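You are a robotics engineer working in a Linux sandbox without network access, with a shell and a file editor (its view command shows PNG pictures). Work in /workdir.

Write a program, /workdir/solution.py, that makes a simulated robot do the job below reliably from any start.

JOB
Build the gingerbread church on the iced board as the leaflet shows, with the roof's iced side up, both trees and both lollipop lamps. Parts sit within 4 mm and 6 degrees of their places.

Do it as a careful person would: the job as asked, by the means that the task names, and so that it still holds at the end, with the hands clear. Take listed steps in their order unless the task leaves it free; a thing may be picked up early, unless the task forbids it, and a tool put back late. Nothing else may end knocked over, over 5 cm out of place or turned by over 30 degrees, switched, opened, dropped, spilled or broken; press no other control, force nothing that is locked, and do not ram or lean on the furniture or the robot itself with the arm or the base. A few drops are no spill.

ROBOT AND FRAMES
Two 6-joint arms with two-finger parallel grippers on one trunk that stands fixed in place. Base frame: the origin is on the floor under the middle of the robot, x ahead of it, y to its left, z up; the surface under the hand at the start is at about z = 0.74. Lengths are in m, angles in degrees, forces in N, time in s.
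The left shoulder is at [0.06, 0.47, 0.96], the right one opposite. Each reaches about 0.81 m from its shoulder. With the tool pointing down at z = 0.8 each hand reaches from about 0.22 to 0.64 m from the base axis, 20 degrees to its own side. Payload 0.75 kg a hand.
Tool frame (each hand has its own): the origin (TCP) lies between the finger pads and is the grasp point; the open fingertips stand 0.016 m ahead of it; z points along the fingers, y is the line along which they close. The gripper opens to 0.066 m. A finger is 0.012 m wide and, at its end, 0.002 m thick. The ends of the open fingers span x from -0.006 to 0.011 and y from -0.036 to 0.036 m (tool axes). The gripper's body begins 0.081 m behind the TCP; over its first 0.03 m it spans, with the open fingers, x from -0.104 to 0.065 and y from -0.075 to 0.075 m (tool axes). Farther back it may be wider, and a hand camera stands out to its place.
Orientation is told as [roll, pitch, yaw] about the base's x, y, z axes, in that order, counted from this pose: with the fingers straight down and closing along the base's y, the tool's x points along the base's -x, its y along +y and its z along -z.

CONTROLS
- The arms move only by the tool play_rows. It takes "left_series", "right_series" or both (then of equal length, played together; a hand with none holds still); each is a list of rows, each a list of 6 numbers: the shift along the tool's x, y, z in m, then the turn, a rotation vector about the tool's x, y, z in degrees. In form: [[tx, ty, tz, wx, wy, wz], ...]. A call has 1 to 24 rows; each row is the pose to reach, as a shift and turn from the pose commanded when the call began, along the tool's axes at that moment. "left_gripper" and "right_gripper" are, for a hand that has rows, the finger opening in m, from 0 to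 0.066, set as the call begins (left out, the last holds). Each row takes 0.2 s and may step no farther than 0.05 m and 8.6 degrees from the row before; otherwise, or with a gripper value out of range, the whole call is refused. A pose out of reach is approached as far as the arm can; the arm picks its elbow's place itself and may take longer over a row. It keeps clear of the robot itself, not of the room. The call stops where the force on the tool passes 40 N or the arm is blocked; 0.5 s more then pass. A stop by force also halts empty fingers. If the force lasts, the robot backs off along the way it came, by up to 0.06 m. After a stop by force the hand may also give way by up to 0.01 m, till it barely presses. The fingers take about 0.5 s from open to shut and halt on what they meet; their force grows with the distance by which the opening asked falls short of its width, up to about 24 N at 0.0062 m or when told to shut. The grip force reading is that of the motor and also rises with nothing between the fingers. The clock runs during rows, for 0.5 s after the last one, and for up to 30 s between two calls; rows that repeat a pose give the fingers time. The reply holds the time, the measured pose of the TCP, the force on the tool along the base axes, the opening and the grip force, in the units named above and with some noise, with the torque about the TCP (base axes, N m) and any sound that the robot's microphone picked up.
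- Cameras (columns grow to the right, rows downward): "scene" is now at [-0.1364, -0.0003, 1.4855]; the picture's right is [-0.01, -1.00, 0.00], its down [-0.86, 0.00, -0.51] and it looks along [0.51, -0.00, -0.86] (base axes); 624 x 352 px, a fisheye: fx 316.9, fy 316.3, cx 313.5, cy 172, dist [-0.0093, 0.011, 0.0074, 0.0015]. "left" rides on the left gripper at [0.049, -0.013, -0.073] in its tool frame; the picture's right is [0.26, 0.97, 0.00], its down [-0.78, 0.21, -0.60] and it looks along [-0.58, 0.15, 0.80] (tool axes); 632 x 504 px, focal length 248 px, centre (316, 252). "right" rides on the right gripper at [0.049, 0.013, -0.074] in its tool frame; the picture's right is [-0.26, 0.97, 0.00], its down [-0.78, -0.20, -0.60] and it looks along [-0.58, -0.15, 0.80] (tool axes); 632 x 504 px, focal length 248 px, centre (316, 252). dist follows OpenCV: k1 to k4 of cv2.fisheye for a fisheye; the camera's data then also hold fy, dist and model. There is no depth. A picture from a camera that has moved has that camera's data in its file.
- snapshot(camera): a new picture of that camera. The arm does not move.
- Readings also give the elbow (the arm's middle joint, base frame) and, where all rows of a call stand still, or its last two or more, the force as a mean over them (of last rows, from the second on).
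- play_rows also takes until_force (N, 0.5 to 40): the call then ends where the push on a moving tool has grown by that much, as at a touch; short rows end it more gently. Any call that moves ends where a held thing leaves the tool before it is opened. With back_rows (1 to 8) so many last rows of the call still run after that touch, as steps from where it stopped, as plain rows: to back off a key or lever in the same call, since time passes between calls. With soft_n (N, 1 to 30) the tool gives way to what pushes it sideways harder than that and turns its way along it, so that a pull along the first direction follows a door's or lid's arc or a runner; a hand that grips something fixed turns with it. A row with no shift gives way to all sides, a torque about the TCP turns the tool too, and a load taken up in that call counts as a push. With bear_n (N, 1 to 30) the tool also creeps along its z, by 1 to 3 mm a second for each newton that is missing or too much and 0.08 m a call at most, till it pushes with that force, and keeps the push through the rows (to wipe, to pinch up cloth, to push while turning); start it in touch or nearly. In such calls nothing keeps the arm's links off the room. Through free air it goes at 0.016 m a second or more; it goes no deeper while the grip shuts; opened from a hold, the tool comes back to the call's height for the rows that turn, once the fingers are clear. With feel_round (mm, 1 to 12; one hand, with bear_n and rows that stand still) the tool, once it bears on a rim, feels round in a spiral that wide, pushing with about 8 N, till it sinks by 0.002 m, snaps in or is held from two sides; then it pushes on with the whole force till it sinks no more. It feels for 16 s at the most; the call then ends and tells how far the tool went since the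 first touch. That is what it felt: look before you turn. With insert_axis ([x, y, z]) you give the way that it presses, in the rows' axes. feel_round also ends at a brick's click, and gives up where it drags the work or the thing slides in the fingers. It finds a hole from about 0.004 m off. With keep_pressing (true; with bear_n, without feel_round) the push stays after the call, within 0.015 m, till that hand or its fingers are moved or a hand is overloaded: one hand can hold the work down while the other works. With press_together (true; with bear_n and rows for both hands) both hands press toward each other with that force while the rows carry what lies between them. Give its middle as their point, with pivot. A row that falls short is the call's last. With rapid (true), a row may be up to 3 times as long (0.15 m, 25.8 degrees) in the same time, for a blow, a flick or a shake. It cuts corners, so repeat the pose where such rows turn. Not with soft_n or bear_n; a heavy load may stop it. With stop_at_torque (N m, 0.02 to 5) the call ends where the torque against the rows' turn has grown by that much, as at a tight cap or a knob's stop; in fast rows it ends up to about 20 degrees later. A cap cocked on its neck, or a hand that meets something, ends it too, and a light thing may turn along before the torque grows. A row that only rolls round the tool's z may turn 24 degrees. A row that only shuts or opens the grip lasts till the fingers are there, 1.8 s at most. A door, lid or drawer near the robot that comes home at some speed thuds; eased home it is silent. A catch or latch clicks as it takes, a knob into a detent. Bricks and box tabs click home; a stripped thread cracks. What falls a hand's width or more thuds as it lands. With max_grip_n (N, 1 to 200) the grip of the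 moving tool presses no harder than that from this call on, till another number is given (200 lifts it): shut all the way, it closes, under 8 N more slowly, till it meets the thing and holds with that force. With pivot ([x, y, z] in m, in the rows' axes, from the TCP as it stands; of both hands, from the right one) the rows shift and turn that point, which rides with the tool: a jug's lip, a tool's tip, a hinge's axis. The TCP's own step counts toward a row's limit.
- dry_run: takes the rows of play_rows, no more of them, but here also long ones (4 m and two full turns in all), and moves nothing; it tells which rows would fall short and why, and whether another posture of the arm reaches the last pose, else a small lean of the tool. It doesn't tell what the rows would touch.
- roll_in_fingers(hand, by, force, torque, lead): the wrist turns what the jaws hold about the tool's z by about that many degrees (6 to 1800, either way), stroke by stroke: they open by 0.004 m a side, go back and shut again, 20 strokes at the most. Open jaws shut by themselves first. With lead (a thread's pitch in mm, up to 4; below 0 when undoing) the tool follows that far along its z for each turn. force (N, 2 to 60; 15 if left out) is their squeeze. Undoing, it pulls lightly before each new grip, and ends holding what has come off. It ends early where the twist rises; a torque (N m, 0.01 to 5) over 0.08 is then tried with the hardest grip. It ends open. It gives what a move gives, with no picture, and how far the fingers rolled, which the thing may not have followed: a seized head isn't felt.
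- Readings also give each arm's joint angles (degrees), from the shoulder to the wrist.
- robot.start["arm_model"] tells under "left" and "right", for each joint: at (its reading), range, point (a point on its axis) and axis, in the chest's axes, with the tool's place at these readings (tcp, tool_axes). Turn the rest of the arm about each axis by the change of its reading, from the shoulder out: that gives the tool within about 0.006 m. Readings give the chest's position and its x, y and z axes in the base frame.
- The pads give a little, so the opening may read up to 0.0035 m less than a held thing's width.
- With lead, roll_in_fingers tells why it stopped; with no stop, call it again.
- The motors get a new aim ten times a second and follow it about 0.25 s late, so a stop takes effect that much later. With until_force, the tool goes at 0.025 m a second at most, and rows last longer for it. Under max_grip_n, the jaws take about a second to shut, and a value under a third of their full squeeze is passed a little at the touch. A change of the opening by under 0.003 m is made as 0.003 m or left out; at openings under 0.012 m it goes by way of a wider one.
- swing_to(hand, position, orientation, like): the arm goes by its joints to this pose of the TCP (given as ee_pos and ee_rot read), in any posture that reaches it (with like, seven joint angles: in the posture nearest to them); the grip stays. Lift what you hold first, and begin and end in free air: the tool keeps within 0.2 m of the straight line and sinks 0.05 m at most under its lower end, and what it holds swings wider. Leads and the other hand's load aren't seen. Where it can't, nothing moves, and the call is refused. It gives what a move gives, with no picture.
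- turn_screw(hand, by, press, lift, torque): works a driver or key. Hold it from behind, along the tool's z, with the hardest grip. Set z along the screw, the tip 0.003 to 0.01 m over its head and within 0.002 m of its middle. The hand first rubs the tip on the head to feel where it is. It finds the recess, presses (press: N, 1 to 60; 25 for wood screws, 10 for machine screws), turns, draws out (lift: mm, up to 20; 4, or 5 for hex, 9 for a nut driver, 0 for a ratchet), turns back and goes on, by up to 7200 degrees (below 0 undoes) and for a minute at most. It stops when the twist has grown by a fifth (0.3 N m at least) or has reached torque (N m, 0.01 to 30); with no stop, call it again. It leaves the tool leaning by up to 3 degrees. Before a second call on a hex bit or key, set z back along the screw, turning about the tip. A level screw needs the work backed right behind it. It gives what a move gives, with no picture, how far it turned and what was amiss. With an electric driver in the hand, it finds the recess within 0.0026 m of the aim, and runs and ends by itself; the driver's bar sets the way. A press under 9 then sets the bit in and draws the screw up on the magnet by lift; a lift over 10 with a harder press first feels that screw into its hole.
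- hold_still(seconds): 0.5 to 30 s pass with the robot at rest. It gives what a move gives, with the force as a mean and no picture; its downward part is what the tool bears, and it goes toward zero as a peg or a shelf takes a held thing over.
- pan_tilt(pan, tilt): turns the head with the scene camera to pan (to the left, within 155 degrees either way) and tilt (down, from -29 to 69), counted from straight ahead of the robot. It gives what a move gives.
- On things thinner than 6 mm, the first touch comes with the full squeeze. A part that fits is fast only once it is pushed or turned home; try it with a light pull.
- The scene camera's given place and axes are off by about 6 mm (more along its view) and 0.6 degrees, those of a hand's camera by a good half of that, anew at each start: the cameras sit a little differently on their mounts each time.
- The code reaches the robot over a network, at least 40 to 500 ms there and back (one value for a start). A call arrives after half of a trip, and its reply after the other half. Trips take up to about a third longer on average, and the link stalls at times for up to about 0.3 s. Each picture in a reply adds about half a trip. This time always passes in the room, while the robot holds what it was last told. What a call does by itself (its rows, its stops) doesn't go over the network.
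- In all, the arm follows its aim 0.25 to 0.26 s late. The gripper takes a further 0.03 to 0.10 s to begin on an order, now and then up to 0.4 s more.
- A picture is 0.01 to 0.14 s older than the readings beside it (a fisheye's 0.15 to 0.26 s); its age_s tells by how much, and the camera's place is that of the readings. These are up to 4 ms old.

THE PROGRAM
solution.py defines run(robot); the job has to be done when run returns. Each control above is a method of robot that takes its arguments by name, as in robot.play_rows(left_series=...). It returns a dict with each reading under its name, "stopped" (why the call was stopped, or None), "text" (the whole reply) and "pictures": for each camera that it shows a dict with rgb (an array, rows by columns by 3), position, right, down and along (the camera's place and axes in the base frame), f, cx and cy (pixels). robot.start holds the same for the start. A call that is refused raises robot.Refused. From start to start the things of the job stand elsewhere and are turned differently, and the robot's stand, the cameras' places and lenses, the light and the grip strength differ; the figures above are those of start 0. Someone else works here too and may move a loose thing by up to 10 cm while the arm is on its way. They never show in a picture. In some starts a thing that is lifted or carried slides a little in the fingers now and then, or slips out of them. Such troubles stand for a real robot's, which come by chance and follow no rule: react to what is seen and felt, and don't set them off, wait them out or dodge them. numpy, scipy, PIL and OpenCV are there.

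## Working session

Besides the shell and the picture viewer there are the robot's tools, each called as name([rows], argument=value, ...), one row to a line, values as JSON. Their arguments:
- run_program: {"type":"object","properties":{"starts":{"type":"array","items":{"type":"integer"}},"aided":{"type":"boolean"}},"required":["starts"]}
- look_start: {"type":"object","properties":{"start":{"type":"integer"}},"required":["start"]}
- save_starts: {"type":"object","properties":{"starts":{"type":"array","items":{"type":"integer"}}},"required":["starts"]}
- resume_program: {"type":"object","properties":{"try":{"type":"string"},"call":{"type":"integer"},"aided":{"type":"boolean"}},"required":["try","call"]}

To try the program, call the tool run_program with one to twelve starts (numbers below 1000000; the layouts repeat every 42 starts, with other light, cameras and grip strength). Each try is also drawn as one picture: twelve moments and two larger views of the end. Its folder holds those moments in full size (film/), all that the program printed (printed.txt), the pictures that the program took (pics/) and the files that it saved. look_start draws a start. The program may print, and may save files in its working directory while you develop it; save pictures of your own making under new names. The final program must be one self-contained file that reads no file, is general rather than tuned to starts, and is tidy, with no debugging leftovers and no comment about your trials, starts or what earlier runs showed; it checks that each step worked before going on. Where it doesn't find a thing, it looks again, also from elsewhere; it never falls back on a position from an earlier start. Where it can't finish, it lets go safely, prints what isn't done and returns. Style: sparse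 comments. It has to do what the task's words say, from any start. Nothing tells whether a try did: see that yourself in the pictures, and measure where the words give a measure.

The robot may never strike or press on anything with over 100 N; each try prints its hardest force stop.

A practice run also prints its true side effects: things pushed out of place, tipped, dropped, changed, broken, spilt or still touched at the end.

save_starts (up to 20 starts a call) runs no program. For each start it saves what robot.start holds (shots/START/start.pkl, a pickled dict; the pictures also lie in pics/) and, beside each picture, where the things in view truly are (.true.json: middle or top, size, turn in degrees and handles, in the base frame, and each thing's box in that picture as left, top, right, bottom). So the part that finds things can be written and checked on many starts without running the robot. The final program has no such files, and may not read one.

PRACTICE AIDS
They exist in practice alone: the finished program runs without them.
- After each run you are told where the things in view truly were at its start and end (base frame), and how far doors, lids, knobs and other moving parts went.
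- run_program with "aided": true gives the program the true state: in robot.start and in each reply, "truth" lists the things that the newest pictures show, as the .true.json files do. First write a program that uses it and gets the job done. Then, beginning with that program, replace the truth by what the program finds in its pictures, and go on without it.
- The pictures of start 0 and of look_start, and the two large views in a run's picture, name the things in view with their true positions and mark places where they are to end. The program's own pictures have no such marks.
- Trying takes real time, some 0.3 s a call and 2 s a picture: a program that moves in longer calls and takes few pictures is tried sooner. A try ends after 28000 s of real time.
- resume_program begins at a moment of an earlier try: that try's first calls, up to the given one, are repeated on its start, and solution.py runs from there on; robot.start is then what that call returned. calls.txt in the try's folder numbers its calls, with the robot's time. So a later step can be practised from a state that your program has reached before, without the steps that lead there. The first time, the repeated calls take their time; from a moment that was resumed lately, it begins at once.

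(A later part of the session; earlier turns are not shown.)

```bash
cd /workdir && wc -l src/*.py && cat src/a_base.py src/b_shapes.py
```

```text
   286 src/a_base.py
   132 src/b_shapes.py
   167 src/c_edges.py
    66 src/d_kin.py
   236 src/e_world.py
   163 src/f_hand.py
    97 src/g_routes.py
   201 src/h_sight.py
   312 src/i_plan.py
   550 src/j_work.py
  2210 total
"""Builds the gingerbread church: model-based vision, a two-arm grasp planner and a joint-space servo."""
import contextlib
import functools
import itertools
import types

import cv2
import numpy as np
from scipy.linalg import block_diag
from scipy.sparse.csgraph import shortest_path
from scipy.spatial.transform import Rotation

DEG, MM = np.pi / 180, 1e-3
EYE = np.eye(4)
SIDES = ('left', 'right')
TABLE = 0.74


class Failed(Exception):
    """A step did not work."""


# ---------------------------------------------------------------- poses

def shift(x=0.0, y=0.0, z=0.0):
    """Translation, in mm."""
    T = np.eye(4)
    T[:3, 3] = x * MM, y * MM, z * MM
    return T


def turn(axis, degrees):
    i, j = {'x': (1, 2), 'y': (2, 0), 'z': (0, 1)}[axis]
    T = np.eye(4)
    T[i, i] = T[j, j] = np.cos(degrees * DEG)
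    T[j, i] = np.sin(degrees * DEG)
    T[i, j] = -T[j, i]
    return T


def pose(R, p):
    T = np.eye(4)
    T[:3, :3], T[:3, 3] = R, p
    return T


def moved(T, offset):
    return pose(T[:3, :3], T[:3, 3] + offset)


def inv(T):
    return pose(T[:3, :3].T, -T[:3, :3].T @ T[:3, 3])


def expm(d):
    return pose(cv2.Rodrigues(np.array(d[:3], float))[0], d[3:])


def logm(T):
    return np.r_[Rotation.from_matrix(T[:3, :3]).as_rotvec(), T[:3, 3]]


def apply(T, X):
    return X @ T[:3, :3].T + T[:3, 3]


def norm(v):
    return np.linalg.norm(v, axis=-1)


def unit(v):
    return v / np.maximum(norm(v), 1e-12)[..., None]


def dot(a, b):
    return np.einsum('...i,...i', a, b)


def share(weights):
    return np.divide(weights, np.sum(weights))


def adjoint(T):
    """Maps a twist (turn, shift) in the frame T to the base frame."""
    A = np.zeros((6, 6))
    A[:3, :3] = A[3:, 3:] = T[:3, :3]
    A[3:, :3] = np.cross(T[:3, 3], T[:3, :3].T).T
    return A


def apart(A, B):
    """Distance in mm and angle in degrees between two poses."""
    cosine = (np.sum(A[:3, :3] * B[:3, :3]) - 1) / 2
    return norm(A[:3, 3] - B[:3, 3]) / MM, np.arccos(np.clip(cosine, -1, 1)) / DEG


def heading(T):
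    return np.arctan2(T[1, 0], T[0, 0]) / DEG


# ---------------------------------------------------------------- shapes

BROWN, GREEN, WHITE, YELLOW, WAFFLE, BLUE, WOOD, BLACK, RED, ANY = range(10)
SMOOTH, SHARP, PIPING = range(3)
PLANES = 14


class Shape:
    """Convex solids (for sight lines and clearance) and sample points on their edges. Built in mm."""

    def __init__(self):
        self.samples, self.solids = [], []

    def add_solid(self, normals, corners, hue, at):
        normals, corners = unit(np.array(normals, float)) @ at[:3, :3].T, apply(at, np.array(corners) * MM)
        planes = np.c_[normals, (corners @ normals.T).max(0)]
        middle = (corners.min(0) + corners.max(0)) / 2
        self.solids.append((np.resize(planes, (PLANES, 4)), np.r_[middle, norm(corners - middle).max()], hue, corners))

    def add_samples(self, points, along, n1, n2, hue, kind, at, bevel=0.0):
        vectors = [np.broadcast_to(v, points.shape) @ at[:3, :3].T for v in (along, n1, n2)]
        self.samples.append(np.c_[apply(at, points * MM), *vectors, np.tile([bevel * MM, hue, kind], (len(points), 1))])

    def add_edge(self, a, b, n1, n2, hue, at, bevel=0.0, step=2.0):
        a, b, n1, n2 = (np.array(v, float) for v in (a, b, n1, n2))
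        count = int((norm(b - a) - 0.73) / step)
        if count:
            inset = bevel * (n1 + n2) / max(1 + n1 @ n2, 0.3)
            points = a + np.outer((np.arange(count) + 0.8) / (count + 0.6), b - a) - inset
            self.add_samples(points, unit(b - a), n1, n2, hue, SHARP, at, bevel)

    def add_piping(self, a, b, count, hue):
        """A thin line of icing between two points on a face that looks along -y."""
        a, b, face = np.array(a, float), np.array(b, float), (0, -1, 0)
        self.add_samples(a + np.outer((np.arange(count) + 0.5) / count, b - a), unit(b - a), face, face, hue, PIPING, EYE)

    def plate(self, outline, thick, hue, at=EYE, bevel=0.4, step=2.0):
        """A counter-clockwise outline in x and z, extruded along y."""
        P = np.insert(np.array(outline, float), 1, 0, axis=1)
        Q = np.roll(P, -1, 0)
        out = unit(np.cross([0, 1, 0], Q - P))
        half = np.array([0, thick / 2, 0])
        for k in range(len(P)):
            for s in (1, -1):
                self.add_edge(P[k] + s * half, Q[k] + s * half, out[k], (0, s, 0), hue, at, bevel, step)
            if np.cross(out[k - 1], out[k])[1] < -0.3:
                self.add_edge(P[k] - half, P[k] + half, out[k - 1], out[k], hue, at, bevel, step / 2)
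        levels = np.unique(P[:, 2].round(2))
        for low, high in zip(levels, levels[1:]):
            ks = [k for k in range(len(P)) if (P[k, 2] - (low + high) / 2) * (Q[k, 2] - (low + high) / 2) < 0]
            ends = {k: [P[k] + (Q[k] - P[k]) * (z - P[k, 2]) / (Q[k, 2] - P[k, 2]) for z in (low, high)] for k in ks}
            ks.sort(key=lambda k: ends[k][0][0] + ends[k][1][0])
            for a, b in zip(ks[::2], ks[1::2]):
                normals = [out[a], out[b], (0, 1, 0), (0, -1, 0), (0, 0, 1), (0, 0, -1)]
                self.add_solid(normals, [c + s * half for c in ends[a] + ends[b] for s in (1, -1)], hue, at)
        return self

    def box(self, size, hue, at=EYE, **more):
        """Stands on the origin of `at`."""
        x, y, z = size
        return self.plate([(-x / 2, 0), (x / 2, 0), (x / 2, z), (-x / 2, z)], y, hue, at, **more)

    def taper(self, sections, hue, at=EYE):
        """Solids between rectangles (z, x0, x1, y0, y1), without edge samples."""
        for a, b in zip(sections, sections[1:]):
            dz, dx0, dx1, dy0, dy1 = np.subtract(b, a) / (b[0] - a[0])
            normals = [(-1, 0, dx0), (1, 0, -dx1), (0, -1, dy0), (0, 1, -dy1), (0, 0, 1), (0, 0, -1)]
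            self.add_solid(normals, [(x, y, s[0]) for s in (a, b) for x in s[1:3] for y in s[3:]], hue, at)
        return self

    def lathe(self, profile, hue, at=EYE, step=2.0, solid=True):
        """Points (radius, z), from the bottom outward and up, spun about z."""
        P = np.array(profile, float)
        d = np.diff(P, axis=0)
        out = unit(np.c_[d[:, 1], -d[:, 0]])

        def spun(r, z, count):
            a = np.arange(count) * 2 * np.pi / count
            return np.c_[r * np.cos(a), r * np.sin(a), np.full(count, z)]

        for k in range(len(d)):
            if abs(out[k, 0]) > 0.1:
                count = max(1, int(norm(d[k]) / step + 0.03))
                for t in (np.arange(count) + 0.5) / count:
                    n = spun(*out[k], 24)
                    self.add_samples(spun(*(P[k] + t * d[k]), 24), n, n, n, hue, SMOOTH, at)
            if solid and d[k, 1] > 0:
                corners = np.r_[spun(*P[k], 12), spun(*P[k + 1], 12)]
                self.add_solid(np.r_[spun(*out[k], 24)[1::2], [(0, 0, 1), (0, 0, -1)]], corners, hue, at)
            if k and out[k - 1, 0] * out[k, 1] - out[k - 1, 1] * out[k, 0] > 0.45:
                count = max(12, int(2 * np.pi * P[k, 0] / step))
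                along = np.cross([0, 0, 1], spun(1, 0, count))
                self.add_samples(spun(*P[k], count), along, spun(*out[k - 1], count), spun(*out[k], count), hue, SHARP, at)
        return self

    def bead(self, radii, hue, at):
        k = np.arange(130) + 0.5
        z = 1 - k / 65
        ball = np.c_[np.sqrt(1 - z * z) * np.cos(2.39996 * k), np.sqrt(1 - z * z) * np.sin(2.39996 * k), z]
        n = unit(ball / radii)
        self.add_samples(ball * radii, n, n, n, hue, SMOOTH, at)
        normals = np.r_[np.eye(3), -np.eye(3), list(itertools.product((1, -1), repeat=3))] / radii
        self.add_solid(normals, ball * radii * 0.88, hue, at)
        return self

    def done(self):
        self.planes, self.balls, self.solid_hue = (np.array([s[k] for s in self.solids]) for k in range(3))
        self.corners = np.concatenate([s[3] for s in self.solids])
        S = np.concatenate(self.samples) if self.samples else np.zeros((0, 15))
        S = S[self.distance(S[:, :3]) + S[:, 12] > -0.15 * MM]
        self.points, self.along, self.n1, self.n2 = S[:, 0:3], S[:, 3:6], S[:, 6:9], S[:, 9:12]
        self.bevel, self.hue, self.kind = S[:, 12], S[:, 13].astype(int), S[:, 14].astype(int)
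        self.middle = (self.corners.min(0) + self.corners.max(0)) / 2
        self.radius = norm(self.corners - self.middle).max()
        grid = 12 * MM * np.stack(np.meshgrid(range(-6, 7), range(-3, 4), range(11)), -1).reshape(-1, 3)
        sparse = self.points[np.unique((self.points / (4 * MM)).round(), axis=0, return_index=True)[1]]
        self.skin = np.insert(np.r_[sparse, grid[self.distance(grid) < -MM]], 3, 0, axis=1)
        rng = np.random.default_rng(0)
        k = rng.choice(len(self.balls), 80, p=share(self.balls[:, 3] ** 1.5))
        self.core = np.array([rng.dirichlet(np.full(len(self.solids[j][3]), 0.2)) @ self.solids[j][3] for j in k])
        self.core_hue = self.solid_hue[k]
        return self

    def distance(self, X, reach=12 * MM):
        """Signed distance of points from the solids (never overestimated), capped at `reach`."""
        result = np.broadcast_to(reach, len(X)).copy()
        if len(X):
            centres, radii = self.balls[:, :3], self.balls[:, 3]
            k = np.nonzero(norm(centres - np.clip(centres, X.min(0), X.max(0))) < radii + result.max())[0]
            near = dot(X, X)[:, None] - 2 * X @ centres[k].T + dot(centres[k], centres[k])
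            i, j = np.nonzero(near < (radii[k] + result[:, None]) ** 2)
            planes = self.planes[k[j]]
            np.minimum.at(result, i, (np.einsum('ijk,ik->ij', planes[..., :3], X[i]) - planes[..., 3]).max(1, initial=-1))
        return result

    def clearance(self, skin, T=EYE, reach=25):
        """The least distance in mm between the solids and a skin at the pose T."""
        return (self.distance(apply(T, skin[:, :3]), reach * MM + skin[:, 3]) - skin[:, 3]).min() / MM


class Obstacles(Shape):
    """The solids of several placed shapes."""

    def __init__(self, placed):
        super().__init__()
        planes = [s.planes[..., :3] @ T[:3, :3].T for s, T in placed]
        self.planes = np.concatenate([np.dstack([n, s.planes[..., 3] + n @ T[:3, 3]]) for n, (s, T) in zip(planes, placed)])
        self.balls = np.concatenate([placed_skin(s.balls, T) for s, T in placed])


def placed_skin(skin, T):
    return np.c_[apply(T, skin[:, :3]), skin[:, 3]]


class Scenery:
    """Shapes at given poses, as seen from one eye point."""

    def __init__(self, placed, eye):
        self.placed = placed
        self.normals = np.concatenate([s.planes[..., :3] @ T[:3, :3].T for s, T in placed]).astype(np.float32)
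        self.heights = np.concatenate([s.planes[..., 3] - s.planes[..., :3] @ apply(inv(T), eye) for s, T in placed])
        self.heights = self.heights.astype(np.float32)
        self.centres = np.concatenate([apply(T, s.balls[:, :3]) for s, T in placed]) - eye
        radii = np.concatenate([s.balls[:, 3] for s, _ in placed])
        tangent = dot(self.centres, self.centres) - radii ** 2
        self.cone = np.where(tangent > 0, np.sqrt(np.abs(tangent)), -9).astype(np.float32)
        self.hue = np.r_[np.concatenate([s.solid_hue for s, _ in placed]), ANY]
        self.backdrop = (radii > 150 * MM) & (self.hue[:-1] != BLACK)
        self.owner = np.r_[np.concatenate([np.full(len(s.balls), k) for k, (s, _) in enumerate(placed)]), -1]

    def owner_of(self, shape, T):
        return next((k for k, (s, at) in enumerate(self.placed) if s is shape and np.allclose(at, T)), -2)

    def cast(self, rays):
        """Depth and index of the first solid along each unit ray (-1 for none). Slabs hide nothing that lies on them."""
        rays = rays.astype(np.float32)
        i, j = np.nonzero(rays @ self.centres.T.astype(np.float32) > self.cone)
        rate = dot(self.normals[j], rays[i, None])
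        t = self.heights[j] / np.where(rate == 0, 1e-9, rate)
        enter, leave = np.where(rate < 0, t, -9).max(1, initial=-9), np.where(rate < 0, 9, t).min(1, initial=9)
        hit = np.nonzero((enter < leave) & (enter > 0))[0]
        enter += 30 * MM * self.backdrop[j]
        hit = hit[np.argsort(-enter[hit])]
        depth, solid = np.full(len(rays), 9.0), np.full(len(rays), -1)
        depth[i[hit]], solid[i[hit]] = enter[hit], j[hit]
        return depth, solid


# ---------------------------------------------------------------- the kit (mm; plates stand on their origin, along x)

def mirrored(half):
    return half + [(-x, z) for x, z in half[::-1] if x]


def cookie(half, hue=BROWN):
    return Shape().plate(mirrored(half), 5.85, hue).done()


TIERS = [(25.9, 0), (25.9, 9.5), (18, 26), (21.8, 26), (13.4, 44), (16.4, 44)]
GABLE_U, NAVE_U, TOWER_U, AXIS_V = (-8.9, 101.1), 46.1, -73.9, 31.3
TREE_U, LAMP_U, FRONT_V = (21.1, 99.1), (-108.9, -50.9), -66.7
RACK_PITCH = (0, 66, 134, 200)
BOARD_SLAB = Shape().box((280, 215, 10), BLUE, shift(z=-10)).done()


def board_shape():
    s = Shape()
    s.solids += BOARD_SLAB.solids
    channels = [(shift(u, AXIS_V) @ turn('z', 90), np.arange(-4, 5) * 7.08, 66.7) for u in GABLE_U]
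    channels += [(shift(TOWER_U + u, AXIS_V) @ turn('z', 90), np.arange(-1.5, 2) * 6.9, 37.75) for u in (-20, 20)]
    channels += [(shift(u, FRONT_V), (-18.3, -10.7, 10.7, 18.3), 29.7) for u in TREE_U]
    for (at, beads, stop), e in itertools.product(channels, (1, -1)):
        s.bead((3.1, 5.15, 6), WHITE, at @ shift(e * stop, 0, 1.9))
        for x in beads:
            s.bead((4.67, 3.14, 6.1), WHITE, at @ shift(x, e * 6.6, 1.7))
    for u in LAMP_U:
        s.lathe([(9, 0), (9, 12.7), (4, 12.7)], WHITE, shift(u, FRONT_V))
    return s.done()


def tray_shape(x0, x1, y0, y1, racks, holders, cradles=()):
    s = Shape().box((x1 - x0, y1 - y0, 8), WOOD, shift((x0 + x1) / 2, (y0 + y1) / 2, -8))
    s.samples = []
    for (x, y, height), e in itertools.product(racks, (1, -1)):
        s.box((44.5, 5.6, height), WOOD, shift(x, y + e * 6.6), step=3)
    for x, y, radius, height in holders:
        s.lathe([(radius, 0), (radius, height), (4, height)], WOOD, shift(x, y))
    for x, y in cradles:
        s.box((8, 24, 12), WOOD, shift(x, y), step=30)
    return s.done()


def roof_shape():
    s, middle = Shape().plate(mirrored([(72.9, 0), (72.9, 73.9)]), 5.85, BROWN), np.array([0, -3.6, 36.95])
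    for e in (1, -1):
        s.add_piping(middle + (-69, 0, e * 32.9), middle + (69, 0, e * 32.9), 28, BROWN)
        s.add_piping(middle + (e * 69, 0, -32.9), middle + (e * 69, 0, 32.9), 16, BROWN)
        for x, z in itertools.product(np.arange(-3, 4), np.arange(-1.5, 2)):
            s.add_piping(*(middle + (18 * (x + t), 0, 16.5 * (z + e * t)) for t in (-0.5, 0.5)), 2, BROWN)
    return s.done()


def cap_shape():
    s = Shape().box((58, 58, 5), BROWN).box((32, 32, 6), BROWN, shift(z=-6))
    a = np.linspace(-45, 225, 19) * DEG
    s.lathe(np.c_[23.5 + 3.3 * np.cos(a), 8.3 + 4.7 * np.sin(a)], WHITE, solid=False)
    for k in range(12):
        corners = list(itertools.product((-2.2, 2.2), (-6, 6), (5, 11)))
        s.add_solid(np.r_[np.eye(3), -np.eye(3)], corners, WHITE, turn('z', 30 * k) @ shift(23.2))
    return s.done()


SHAPES = {
    'gable': cookie([(63, 0), (63, 61.7), (60.5, 64.2), (54.3, 57.6), (43.7, 68), (43.7, 33.6), (36.3, 33.6), (36.3, 75.5),
                     (0, 111.8)]),
    'nave wall': cookie([(51.3, 0), (51.3, 34.5), (58.7, 34.5), (58.7, 0), (69.9, 0), (69.9, 65.8)]),
    'lower tower wall': cookie([(33.9, 0), (33.9, 124.9), (23.7, 124.9), (23.7, 62), (16.3, 62), (16.3, 124.9)]),
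    'upper tower wall': cookie([(16.3, 0), (16.3, 63), (23.7, 63), (23.7, 0), (33.9, 0), (33.9, 124.9)]),
    'roof panel': roof_shape(),
    'lower tree half': cookie(TIERS + [(8, 61.7), (3.7, 61.7), (3.7, 33.6)], GREEN),
    'upper tree half': cookie([(3.7, 34.5), (3.7, 0)] + TIERS + [(0, 73.7)], GREEN),
    'cap': cap_shape(),
    'candy cane': Shape().lathe([(0, -65), (5.9, -65), (5.9, 65), (0, 65)], RED).done(),
    'spire': Shape().lathe([(0, 0), (19.6, 0), (19.6, 12.5), (8.8, 67.5)], WAFFLE)
                    .lathe([(0, 67.5), (8.5, 67.5), (8.5, 80.5), (4, 80.5)], WHITE).done(),
    'cross': Shape().plate(mirrored([(4.1, 0), (4.1, 19.3), (13.8, 19.3), (13.8, 27.6), (4.1, 27.6), (4.1, 37.7)]), 6.3,
                           YELLOW, step=1.5)
                    .lathe([(0.8, -12.5), (2, -10), (2, 0)], YELLOW, step=1.5).done(),
    'lollipop': Shape().lathe([(0, 0), (2.05, 0), (2.05, 48)], WHITE)
                       .lathe([(0, 48), (4.9, 48), (8.9, 52), (8.9, 64), (4, 69), (0, 69)], YELLOW, step=1.5).done(),
    'board': board_shape(),
    'left tray': tray_shape(-247, 79.6, -30, 230, [(0, y, 11.3) for y in RACK_PITCH] + [(-170, y, 11.3) for y in (134, 200)],
                            [(-210, 0, 10, 20), (-145, 0, 10, 20)], [(-215, 66), (-125, 66)]),
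    'right tray': tray_shape(-280, 44.6, -230, 30, [(x, -y, h) for y in RACK_PITCH for x, h in ((0, 20.3), (-115, 11.4))],
                             [(-230, -185, 9.5, 12)]),
}


# ---------------------------------------------------------------- the robot (mm; sections z, x0, x1, y0, y1)

FINGER = [(-76, -20, 20, 5, 29), (-52, -28, 31, 5, 29), (-40, -25, 22, 3, 27), (0, -8, 12, 0, 9), (15.7, -1.5, 8.5, 0, 2.6)]
PALM = [[(-112, -23, 23, -77, 77), (-73, -23, 23, -77, 77)], [(-96, 23, 66, -17, 17), (-76, 23, 66, -17, 17)],
        [(-140, -116, -20, -32, 32), (-90, -104, -20, -28, 28)], [(-205, -32, 32, -32, 32), (-112, -50, 36, -34, 34)]]


def robot_part(*stacks):
    """A shape with a skin of points (x, y, z, padding) for clearance checks, denser toward the fingertips."""
    s, skin = Shape(), []
    for sections in stacks:
        s.taper(sections, BLACK)
        z, table = sections[-1][0], np.array(sections, float)
        while z >= sections[0][0]:
            gap = 4.5 if -12 < z < 20 else 9 if -70 < z < 20 else 20
            x0, x1, y0, y1 = (np.interp(z, table[:, 0], table[:, k]) for k in range(1, 5))
            xs, ys = (np.linspace(a, b, int(np.ceil((b - a) / gap)) + 1) for a, b in ((x0, x1), (y0, y1)))
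            skin += [(x, y, z, 0.45 * (gap - 4.5)) for x in xs for y in ys if x in (x0, x1) or y in (y0, y1) or z == table[-1, 0]]
            z -= gap
    s.done().skin = np.array(skin) * MM
    return s


def link_part(start, end, radius):
    s = Shape().taper([(p[1], p[0] - radius, p[0] + radius, -radius, radius) for p in (start, end)], BLACK).done()
    s.skin = np.array([(x, 0, z, radius + 13) for x, z in np.linspace(start, end, 9)]) * MM
    return s


FINGERS = robot_part(FINGER), robot_part([(z, x0, x1, -y1, -y0) for z, x0, x1, y0, y1 in FINGER])
PALM_SHAPE, UPPER_ARM_SHAPE, FOREARM_SHAPE = robot_part(*PALM), link_part((0, 0), (10, 320), 32), link_part((0, -10), (0, 315), 30)


def gripper(tool, opening):
    return [(PALM_SHAPE, tool), (FINGERS[0], tool @ shift(y=opening / 2)), (FINGERS[1], tool @ shift(y=-opening / 2))]


@functools.cache
def gripper_skin(opening):
    return np.concatenate([placed_skin(s.skin, T) for s, T in gripper(EYE, opening)])
```

```bash
cd /workdir && cat src/i_plan.py
```

```text
# ---------------------------------------------------------------- grasps and hand-overs

SPINS = [turn('z', a) for a in range(0, 360, 15)]
SYMMETRIES = {'roof panel': [EYE], 'cap': SPINS[::6], 'spire': SPINS, 'lollipop': SPINS,
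              'candy cane': SPINS + [S @ turn('x', 180) for S in SPINS]}
# Where round things may be held: height on the axis, width, cost.
BARRELS = {'lollipop': [(58, 17.8, 0), (40, 4.1, 14), (28, 4.1, 14), (18, 4.1, 15)],
           'spire': [(74, 17, 0), (55, 22.5, 0.6), (40, 28.4, 0.6), (25, 34.3, 0.6), (7, 39.2, 0.5)],
           'candy cane': [(z, 11.8, z / 40) for z in (0, 15, 30, 45)]}
# Where plates may be held by their edges: x, z, width.
EDGES = {'gable': [(53.3, 46, 19.3)], 'nave wall': [(64.3, 25, 11.2)], 'lower tree half': [(0, 5, 51.8)],
         'upper tree half': [(0, 5, 51.8)], 'lower tower wall': [(0, 72, 32.6), (28.8, 72, 10.2)],
         'upper tower wall': [(0, 53, 32.6), (28.8, 53, 10.2)], 'cross': [(0, 23.5, 27.6), (0, 10, 8.2), (0, 33, 8.2)]}
PAD = np.array([(x, 0, z) for x in (-1, 3, 7) for z in (-6, -1, 4, 9, 14)]) * MM
BACK_OFF, ROOM_TO_GRASP, ROOM_TO_LET_GO = 45, 16, 9


def symmetries(kind):
    return np.array(SYMMETRIES.get(kind, SPINS[::12]))


def face_grasps(shape, sides):
    run, pitch = np.arange(-110, 110), min(10, shape.radius / MM / 6)
    for tilt, offset in itertools.product(range(-120, 121, 15), np.arange(-7, 8) * pitch):
        start = moved(EYE, shape.middle) @ turn('y', tilt) @ DOWN @ shift(offset)
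        inside = shape.distance(apply(start, np.outer(run, [0, 0, MM]))) < 0
        for depth, side in itertools.product((-6, 3, 12) if inside.any() else (), sides):
            G = start @ shift(z=run[inside.argmax()] + depth) @ side @ shift(-3)
            cover = np.mean(shape.distance(apply(G, PAD)) < 0)
            if cover > 0.45:
                yield G, 6, 6 * (1 - cover) ** 2 + abs(G[0, 3]) / (50 * MM) + abs(tilt) / 150


def edge_grasps(kind):
    for (x, z, width), angle, side in itertools.product(EDGES.get(kind, ()), range(0, 360, 15), (90, -90)):
        for reach in (5, 13.8) if kind == 'cross' else (13.8,) if 45 <= angle % 180 <= 135 else ():
            G = shift(x, 0, z) @ turn('x', angle) @ DOWN @ turn('z', side) @ shift(-3, 0, -reach)
            yield G, width, (0.6 + reach / 15 if kind == 'cross' else 4) + abs(angle % 180 - 90) / 100


def round_grasps(kind):
    for (height, width, cost), tilt, reach in itertools.product(BARRELS[kind], range(-135, 136, 15), (1, 6, 10, 12.5)):
        yield shift(z=height) @ turn('y', tilt) @ DOWN @ shift(-3, 0, -reach), width, cost + (reach / 11) ** 3 / 2 + abs(tilt) / 150


def cap_grasps():
    for tilt, offset, reach in itertools.product(range(-75, 76, 15), (-20, -10, 0, 10, 20), (8, 12)):
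        yield shift(offset, 0, 2.5) @ turn('y', tilt) @ DOWN @ shift(-3, 0, -reach), 58, abs(offset) / 25 + abs(tilt) / 100
    for spin, tilt, side in itertools.product((0, 45), (-20, 0, 20), SPINS[::12]):
        yield turn('z', spin) @ shift(0, 23.3, 9) @ turn('y', tilt) @ DOWN @ side @ shift(-3, 0, -12.5), 6, 2


@functools.cache
def grasps(kind):
    """Tool poses in the part's frame, the widths held, and costs."""
    shape = SHAPES[kind]
    found = (round_grasps(kind) if kind in BARRELS else cap_grasps() if kind == 'cap' else
             [*face_grasps(shape, SPINS[::12] if kind == 'roof panel' else [EYE]), *edge_grasps(kind)])
    found = [(G, width, cost) for G, width, cost in found if shape.clearance(gripper_skin(round(width) + 2), G, 3) > -0.3]
    if kind in BARRELS:
        found = [(G, width, cost) for G, width, cost in found for skin in [gripper_skin(opened(kind, width, ROOM_TO_LET_GO))]
                 if all(shape.clearance(skin, G @ shift(z=-back), 3) > 2 for back in (10, 20, 30, 40))]
    return [np.array(column) for column in zip(*found)]


def gripper_balls(G, widths):
    """A rough hull of the gripper at each grasp: centres and radii."""
    balls = np.array([(x, e * y, z, r) for x, y, z, r in ((3, 3, 8, 4), (2, 5, -8, 9), (0, 14, -45, 20), (0, 52, -92, 24))
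                      for e in (1, -1)] + [(0, 0, -110, 36), (-70, 0, -115, 30), (46, 0, -86, 17), (0, 0, -170, 34)], float)
    centres = balls[:, :3] + widths[:, None, None] / 2 * np.outer(np.r_[[1, -1] * 3, [0] * 6], [0, 1, 0])
    return (centres @ G[:, :3, :3].transpose(0, 2, 1) + G[:, None, :3, 3] / MM).astype(np.float32), balls[:, 3]


def pair_costs(kind, G, widths, H, other_widths):
    """For each grasp G and each grasp H: a cost of holding both at once, and which symmetry H takes for it."""
    (A, radii), stride = gripper_balls(G, widths), 3 if kind in BARRELS else 1
    S = symmetries(kind)[::stride]
    room = np.full((len(S), len(G), len(H)), 40, np.float32)
    for s, turned in enumerate(S):
        B = gripper_balls(turned @ H, other_widths)[0]
        for a, b in itertools.product(range(len(radii)), repeat=2):
            squares = dot(A[:, a], A[:, a])[:, None] + dot(B[:, b], B[:, b]) - 2 * A[:, a] @ B[:, b].T
            np.minimum(room[s], np.sqrt(np.abs(squares)) - radii[a] - radii[b], out=room[s])
    # Fingers that point at each other from left and right suit the two arms best.
    cosine = np.einsum('ai,sbi->sab', G[:, :3, 2], (S[:, None] @ H)[..., :3, 2])
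    costs = np.where(room > 7, 3 + 16 / np.maximum(room, 7) + 1.5 * np.abs(cosine + 0.3), np.inf)
    return costs.min(0).astype(np.float32), (stride * costs.argmin(0)).astype(np.int8)


@functools.cache
def all_pair_costs(kind):
    return pair_costs(kind, *grasps(kind)[:2], *grasps(kind)[:2])


def reach_cost(hand, ways, elbow=0):
    """Of a series of tool poses (first axis) to be passed in straight lines. With its elbow bent less, the arm is unsteady."""
    q, margin = hand.solve(ways)
    margin = np.where(np.abs(q - q[0]).max((0, -1)) < 50 * DEG, margin.min(0), -1)
    stretch = np.maximum(elbow - q[0, ..., 2] / DEG, 0)
    return np.where(margin > 2, (np.maximum(22 - margin, 0) / 12) ** 2 + (stretch / 8) ** 2, np.inf)


def opened(kind, width, room):
    """The opening around a width; a finger that goes into a slot has little room."""
    in_slot = kind.endswith(('wall', 'gable')) and width > 6
    return min(round(width) + (min(room, 5) if in_slot else room), Hand.WIDE)


class Stage:
    """The ways to hold a part where it is picked up or set down; clearance is checked only on demand."""

    def __init__(self, hands, poses, extras, G, widths, openings, lift, obstacles, graze=0.8, elbow=0):
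        self.hands, self.poses, self.widths, self.openings = hands, poses, widths, openings
        self.obstacles, self.graze = obstacles, graze
        T = poses[:, None] @ G
        self.ways = np.array([T, T @ shift(z=-15), T @ shift(z=-BACK_OFF), *(shift(z=lift * t) @ T for t in (0.15, 0.5, 1))])
        self.options = np.array([[reach_cost(hand, ways, elbow) for ways in self.ways.swapaxes(0, 1)] for hand in hands]) + extras
        self.costs, self.chosen = self.options.min(1), {}

    def check(self, h, g):
        hand, options = self.hands[h], self.options[h, :, g]
        order = np.argsort(options)[:np.isfinite(options).sum()]
        centres, radii = gripper_balls(self.ways[0, order, g], np.full(len(order), self.openings[g]))
        room = self.obstacles.distance(centres.reshape(-1, 3) * MM, 36 * MM).reshape(-1, len(radii)) / MM
        self.costs[h, g], self.chosen[h, g] = np.inf, None
        for s in order[(room > 0.7 * radii).all(1)][:12]:
            least = 7
            for k, q in enumerate(hand.solve(self.ways[:, s, g])[0]):
                skin = hand.skin(q, self.openings[g] if k < 3 else self.widths[g], loaded=False)
                gap = self.obstacles.clearance(skin, reach=7)
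                least = min(least, gap)
                cost = options[s] + (7 - least) ** 2 / 15 + 8 * max(0.8 - least, 0)
                if gap < (1.5 if k == 2 else -self.graze) or cost > self.costs[h, g] - 0.2:
                    break
            else:
                self.costs[h, g], self.chosen[h, g] = cost, self.poses[s]

    def settle(self, rest):
        """Checks the cheapest holds, given the cost of the rest of the way, until the best one is sure."""
        while True:
            h, g = np.unravel_index((self.costs + rest).argmin(), self.costs.shape)
            if (self.costs + rest)[h, g] == np.inf:
                return None
            if (h, g) in self.chosen:
                return h, g
            self.check(h, g)


class Planner(Sight):
    """Chooses the chain of grasps that takes a part to its place."""

    def meeting(self, kind, giver, G, width, H, other_width, obstacles):
        """A pose of the part in which the other hand can take it by H."""
        taker = self.other(giver)
        for (A, a), (B, b) in itertools.permutations(((G, width), (H, other_width))):
            holding, coming = Obstacles(gripper(A, a)), gripper_skin(opened(kind, b, ROOM_TO_GRASP))
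            if any(holding.clearance(coming, B @ shift(z=-back), 12) < 3.5 + back / 6 for back in (0, 20, BACK_OFF)):
                return None
        T = np.tile(EYE, (2500, 1, 1))
        T[:, :3, :3] = Rotation.from_quat(self.rng.standard_normal((len(T), 4))).as_matrix()
        T[:, :3, 3] = self.rng.uniform([0.3, -0.12, 0.9], [0.42, 0.12, 1.08], (len(T), 3))
        cost = 6 * T[:, 2, 3] + sum(reach_cost(hand, np.array([T @ K, T @ K @ shift(z=-BACK_OFF)]))
                                    for hand, K in ((giver, G), (taker, H)))
        for k in np.argsort(cost)[:min(25, np.isfinite(cost).sum())]:
            postures = [(hand, hand.solve(T[k] @ np.array([K, K @ shift(z=-BACK_OFF)]))[0]) for hand, K in ((giver, G), (taker, H))]
            skins = [np.concatenate([hand.skin(q, Hand.WIDE, False) for q in qs]) for hand, qs in postures]
            arms = [Obstacles([link for q in qs for link in hand.arm(q)]) for hand, qs in postures]
            if all(o.clearance(skin) > 22 for o, skin in zip([obstacles] * 3 + arms, [placed_skin(SHAPES[kind].skin, T[k])] + skins + skins[::-1])):
                return T[k]
        return None

    def picking(self, part, G, widths, costs, lift, obstacles):
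        upright = turn('z', np.arctan2(part.pose[2, 1], part.pose[2, 0]) / DEG * (part.kind in BARRELS))
        openings = [opened(part.kind, w, ROOM_TO_LET_GO) for w in widths]
        return Stage(self.hands, part.pose @ upright @ symmetries(part.kind), costs, G, widths, openings, lift, obstacles,
                     0.8 if part.parent else 2.8)

    def plan(self, part, goal):
        """Returns the holds (hand, grasp, width, the part's pose when taken), the pose to let go at, and the cost."""
        kind, holder = part.kind, self.holder(part)
        G, widths, costs = grasps(kind)
        jitter = min(goal.setbacks, 1.5) * np.random.default_rng(goal.setbacks).random(len(costs))
        costs = np.where(widths < Hand.THIN, np.inf, costs + jitter)
        pairs, turns = all_pair_costs(kind)
        if holder:
            row = pair_costs(kind, inv(part.local)[None], np.array([holder.width]), G, widths)
            G, widths, costs = np.r_[G, [inv(part.local)]], np.r_[widths, holder.width], np.r_[costs, 0]
            pairs, turns = np.pad(np.r_[pairs, row[0]], ((0, 0), (0, 1)), constant_values=np.inf), np.r_[turns, row[1]]
        obstacles, S, target = self.obstacles([part]), symmetries(kind), self.board.pose @ goal.target()
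        openings = [opened(kind, w, ROOM_TO_LET_GO) for w in widths]
        releases = np.array([R @ turned for R, _ in goal.releases for turned in S])
        place = Stage(self.hands, target @ releases, np.repeat([c for _, c in goal.releases], len(S))[:, None] + 2 * costs, G,
                      widths, openings, goal.hover, obstacles, elbow=55)
        pick = self.picking(part, G, widths, 0.7 * costs, 40, obstacles)
        if holder:
            first = self.hands.index(holder), len(G) - 1
            pick.costs[:] = np.inf
            pick.costs[first], pick.chosen[first] = 0, part.pose
        pairs, meetings = np.array([pairs + 0.7 * costs] * 2, np.float32), {}
        for _ in range(150):
            chain = cheapest_chain(pick, pairs, place)
            if not chain:
                break
            steps = [(h, a, b) for (h, a), (_, b) in zip(chain, chain[1:])]
            for h, a, b in set(steps) - set(meetings):
                meetings[h, a, b] = self.meeting(kind, self.hands[h], G[a], widths[a], S[turns[a, b]] @ G[b], widths[b], obstacles)
                if meetings[h, a, b] is None:
                    alike = [(norm(G[:, :3, 3] - G[k, :3, 3]) < 11 * MM) & (norm(G[:, :3, :3] - G[k, :3, :3]).max(1) < 0.1)
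                             for k in (a, b)]
                    pairs[h] += 0.4 * np.outer(*alike)
                    pairs[h, a, b] = np.inf
            if all(meetings[step] is not None for step in steps):
                (h, g), twist = chain[0], inv(part.pose) @ pick.chosen[chain[0]]
                holds = [(self.hands[h], twist @ G[g], widths[g], part.pose)]
                for h, a, b in steps:
                    at, twist = meetings[h, a, b] @ inv(twist), twist @ S[turns[a, b]]
                    holds.append((self.hands[1 - h], twist @ G[b], widths[b], at))
                cost = pick.costs[chain[0]] + 12 * len(steps) + place.costs[chain[-1]]
                return holds, inv(target) @ place.chosen[chain[-1]] @ inv(twist), cost
        return [], None, np.inf


def cheapest_chain(pick, pairs, place):
    """The (hand, grasp) pairs from picking to placing, with at most three hand-overs."""
    def spread_out(costs, matrices):
        stages = [costs]
        for _ in range(3):
            stages.append(np.array([(c[c < np.inf, None] + m[c < np.inf]).min(0, initial=np.inf)
                                    for c, m in zip(stages[-1], matrices)])[::-1])
        return np.array(stages)

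    while True:
        arrivals = spread_out(pick.costs.astype(np.float32), pairs)
        last = place.settle(arrivals.min(0))
        if not last:
            return None
        chain = [last]
        for before in arrivals[:arrivals[:, last[0], last[1]].argmin()][::-1]:
            h, g = 1 - chain[0][0], chain[0][1]
            chain.insert(0, (h, (before[h] + pairs[h, :, g]).argmin()))
        if chain[0] in pick.chosen:
            return chain
        pick.check(*chain[0])
        pick.settle(spread_out(place.costs.astype(np.float32), pairs[::-1].transpose(0, 2, 1)).min(0))


# ---------------------------------------------------------------- the leaflet

class Goal:
    """A place on the board.

    `gates` are the heights (top, bottom) above the release between which the way is tight;
    `slack` is how far the part may be set off the middle of its supports."""

    def __init__(self, kind, at, gates, supports=(), releases=((EYE, 0),), slack=0):
        self.kind, self.at, self.gates, self.supports, self.releases = kind, at, gates, supports, releases
        self.hover, self.slack, self.part, self.setbacks = gates[0][0] + 13, slack, None, 0
        self.play, self.nudges, self.askew = (5, 12, 0.62) if kind == 'lollipop' else (0.8, 3, 0.75 if slack else 0.9)
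        self.lag = 1.8 if supports and kind != 'cross' else 3

    def ahead(self, height):
        """The gates that a part at this height has not yet passed."""
        return [(top, bottom) for top, bottom in self.gates if height > bottom - 3.5 or not bottom]

    def miss(self, at=None):
        """How far the part is from its place, as a share of what is allowed."""
        off, middle = inv(self.at if at is None else at) @ self.part.local, self.part.shape.middle
        degrees = np.arccos(min(off[2, 2], 1)) / DEG if self.kind in BARRELS else apart(off, EYE)[1]
        return max(norm(apply(off, middle) - middle) / (4 * MM), degrees / 6)

    def crooked(self):
        """Whether the part stands off in a way that putting it in anew would mend."""
        return self.miss() > self.askew and all(g.part for g in self.supports) and self.miss(self.target()) > self.askew - 0.42

    def toward_place(self):
        """A shift of the target, in mm, that keeps the errors of stacked parts from adding up."""
        off = (self.at - self.target())[:2, 3] / MM
        return off * min(1, self.slack / (norm(off) + 0.01))

    def target(self, lift=0):
        """The place on the board, shifted and turned to suit where the supports really stand."""
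        rows, offsets = [[0, 0, 2 * MM]], [0]
        for support in self.supports:
            point = apply(inv(support.at), self.at[:3, 3] + [0, 0, lift * MM]) * [1, 0, 1]
            nominal = apply(support.at, point)
            x, y, _ = nominal - self.at[:3, 3]
            rows += [[1, 0, -y], [0, 1, x]]
            offsets += list(apply(support.part.local, point) - nominal)[:2]
        x, y, yaw = np.linalg.lstsq(np.array(rows), np.array(offsets))[0]
        return pose((turn('z', yaw / DEG) @ self.at)[:3, :3], self.at[:3, 3] + [x, y, 0])


def leaflet():
    across, tower, nave = turn('z', 90), shift(TOWER_U, AXIS_V), shift(NAVE_U, AXIS_V)
    gables = [Goal('gable', shift(u, AXIS_V) @ across, [(8, 0)]) for u in GABLE_U]
    naves = [Goal('nave wall', nave @ shift(y=v), [(76, 68), (41, 33), (0, 0)], gables) for v in (40, -40)]
    lower = [Goal('lower tower wall', tower @ shift(u) @ across, [(8, 0)]) for u in (20, -20)]
    upper = [Goal('upper tower wall', tower @ shift(y=v), [(125, 125), (62, 62), (0, 0)], lower) for v in (20, -20)]
    roof = [Goal('roof panel', nave @ turn('z', a) @ shift(0, -54.3, 57.6) @ turn('x', -45) @ shift(y=-2.93), [(7, 0)], gables,
                 [(shift(0, 2.93, 0.5) @ turn('x', tilt) @ shift(y=-2.93), tilt / 5) for tilt in (1, 5, 9, 12, 15, 18)], 0.2)
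            for a in (180, 0)]
    cap = Goal('cap', tower @ shift(z=125.4), [(6, 0)], lower + upper, slack=0.7)
    cane = Goal('candy cane', nave @ shift(z=117.3) @ turn('y', 90), [(4, 0)], gables,
                [(shift(-rise), rise / 4) for rise in (0, 2, 4)], 0.2)
    spire = Goal('spire', tower @ shift(z=130.7), [(8, 0)], [cap], slack=0.5)
    cross = Goal('cross', tower @ shift(z=211.5), [(9, 0)], [spire], [(shift(z=3.5), 0)], 0.7)
    trunks = [Goal('lower tree half', shift(u, FRONT_V), [(8, 0)]) for u in TREE_U]
    lamps = [Goal('lollipop', shift(u, FRONT_V), [(9, 0)], releases=[(shift(z=4.2), 0)]) for u in LAMP_U[::-1]]
    crowns = [Goal('upper tree half', trunk.at @ across, [(42, 42), (14, 0)], [trunk], [(shift(z=20), 0)]) for trunk in trunks]
    return [*gables, *naves, *lower, *upper, *roof, cap, cane, spire, cross, *trunks, *crowns, *lamps]
```

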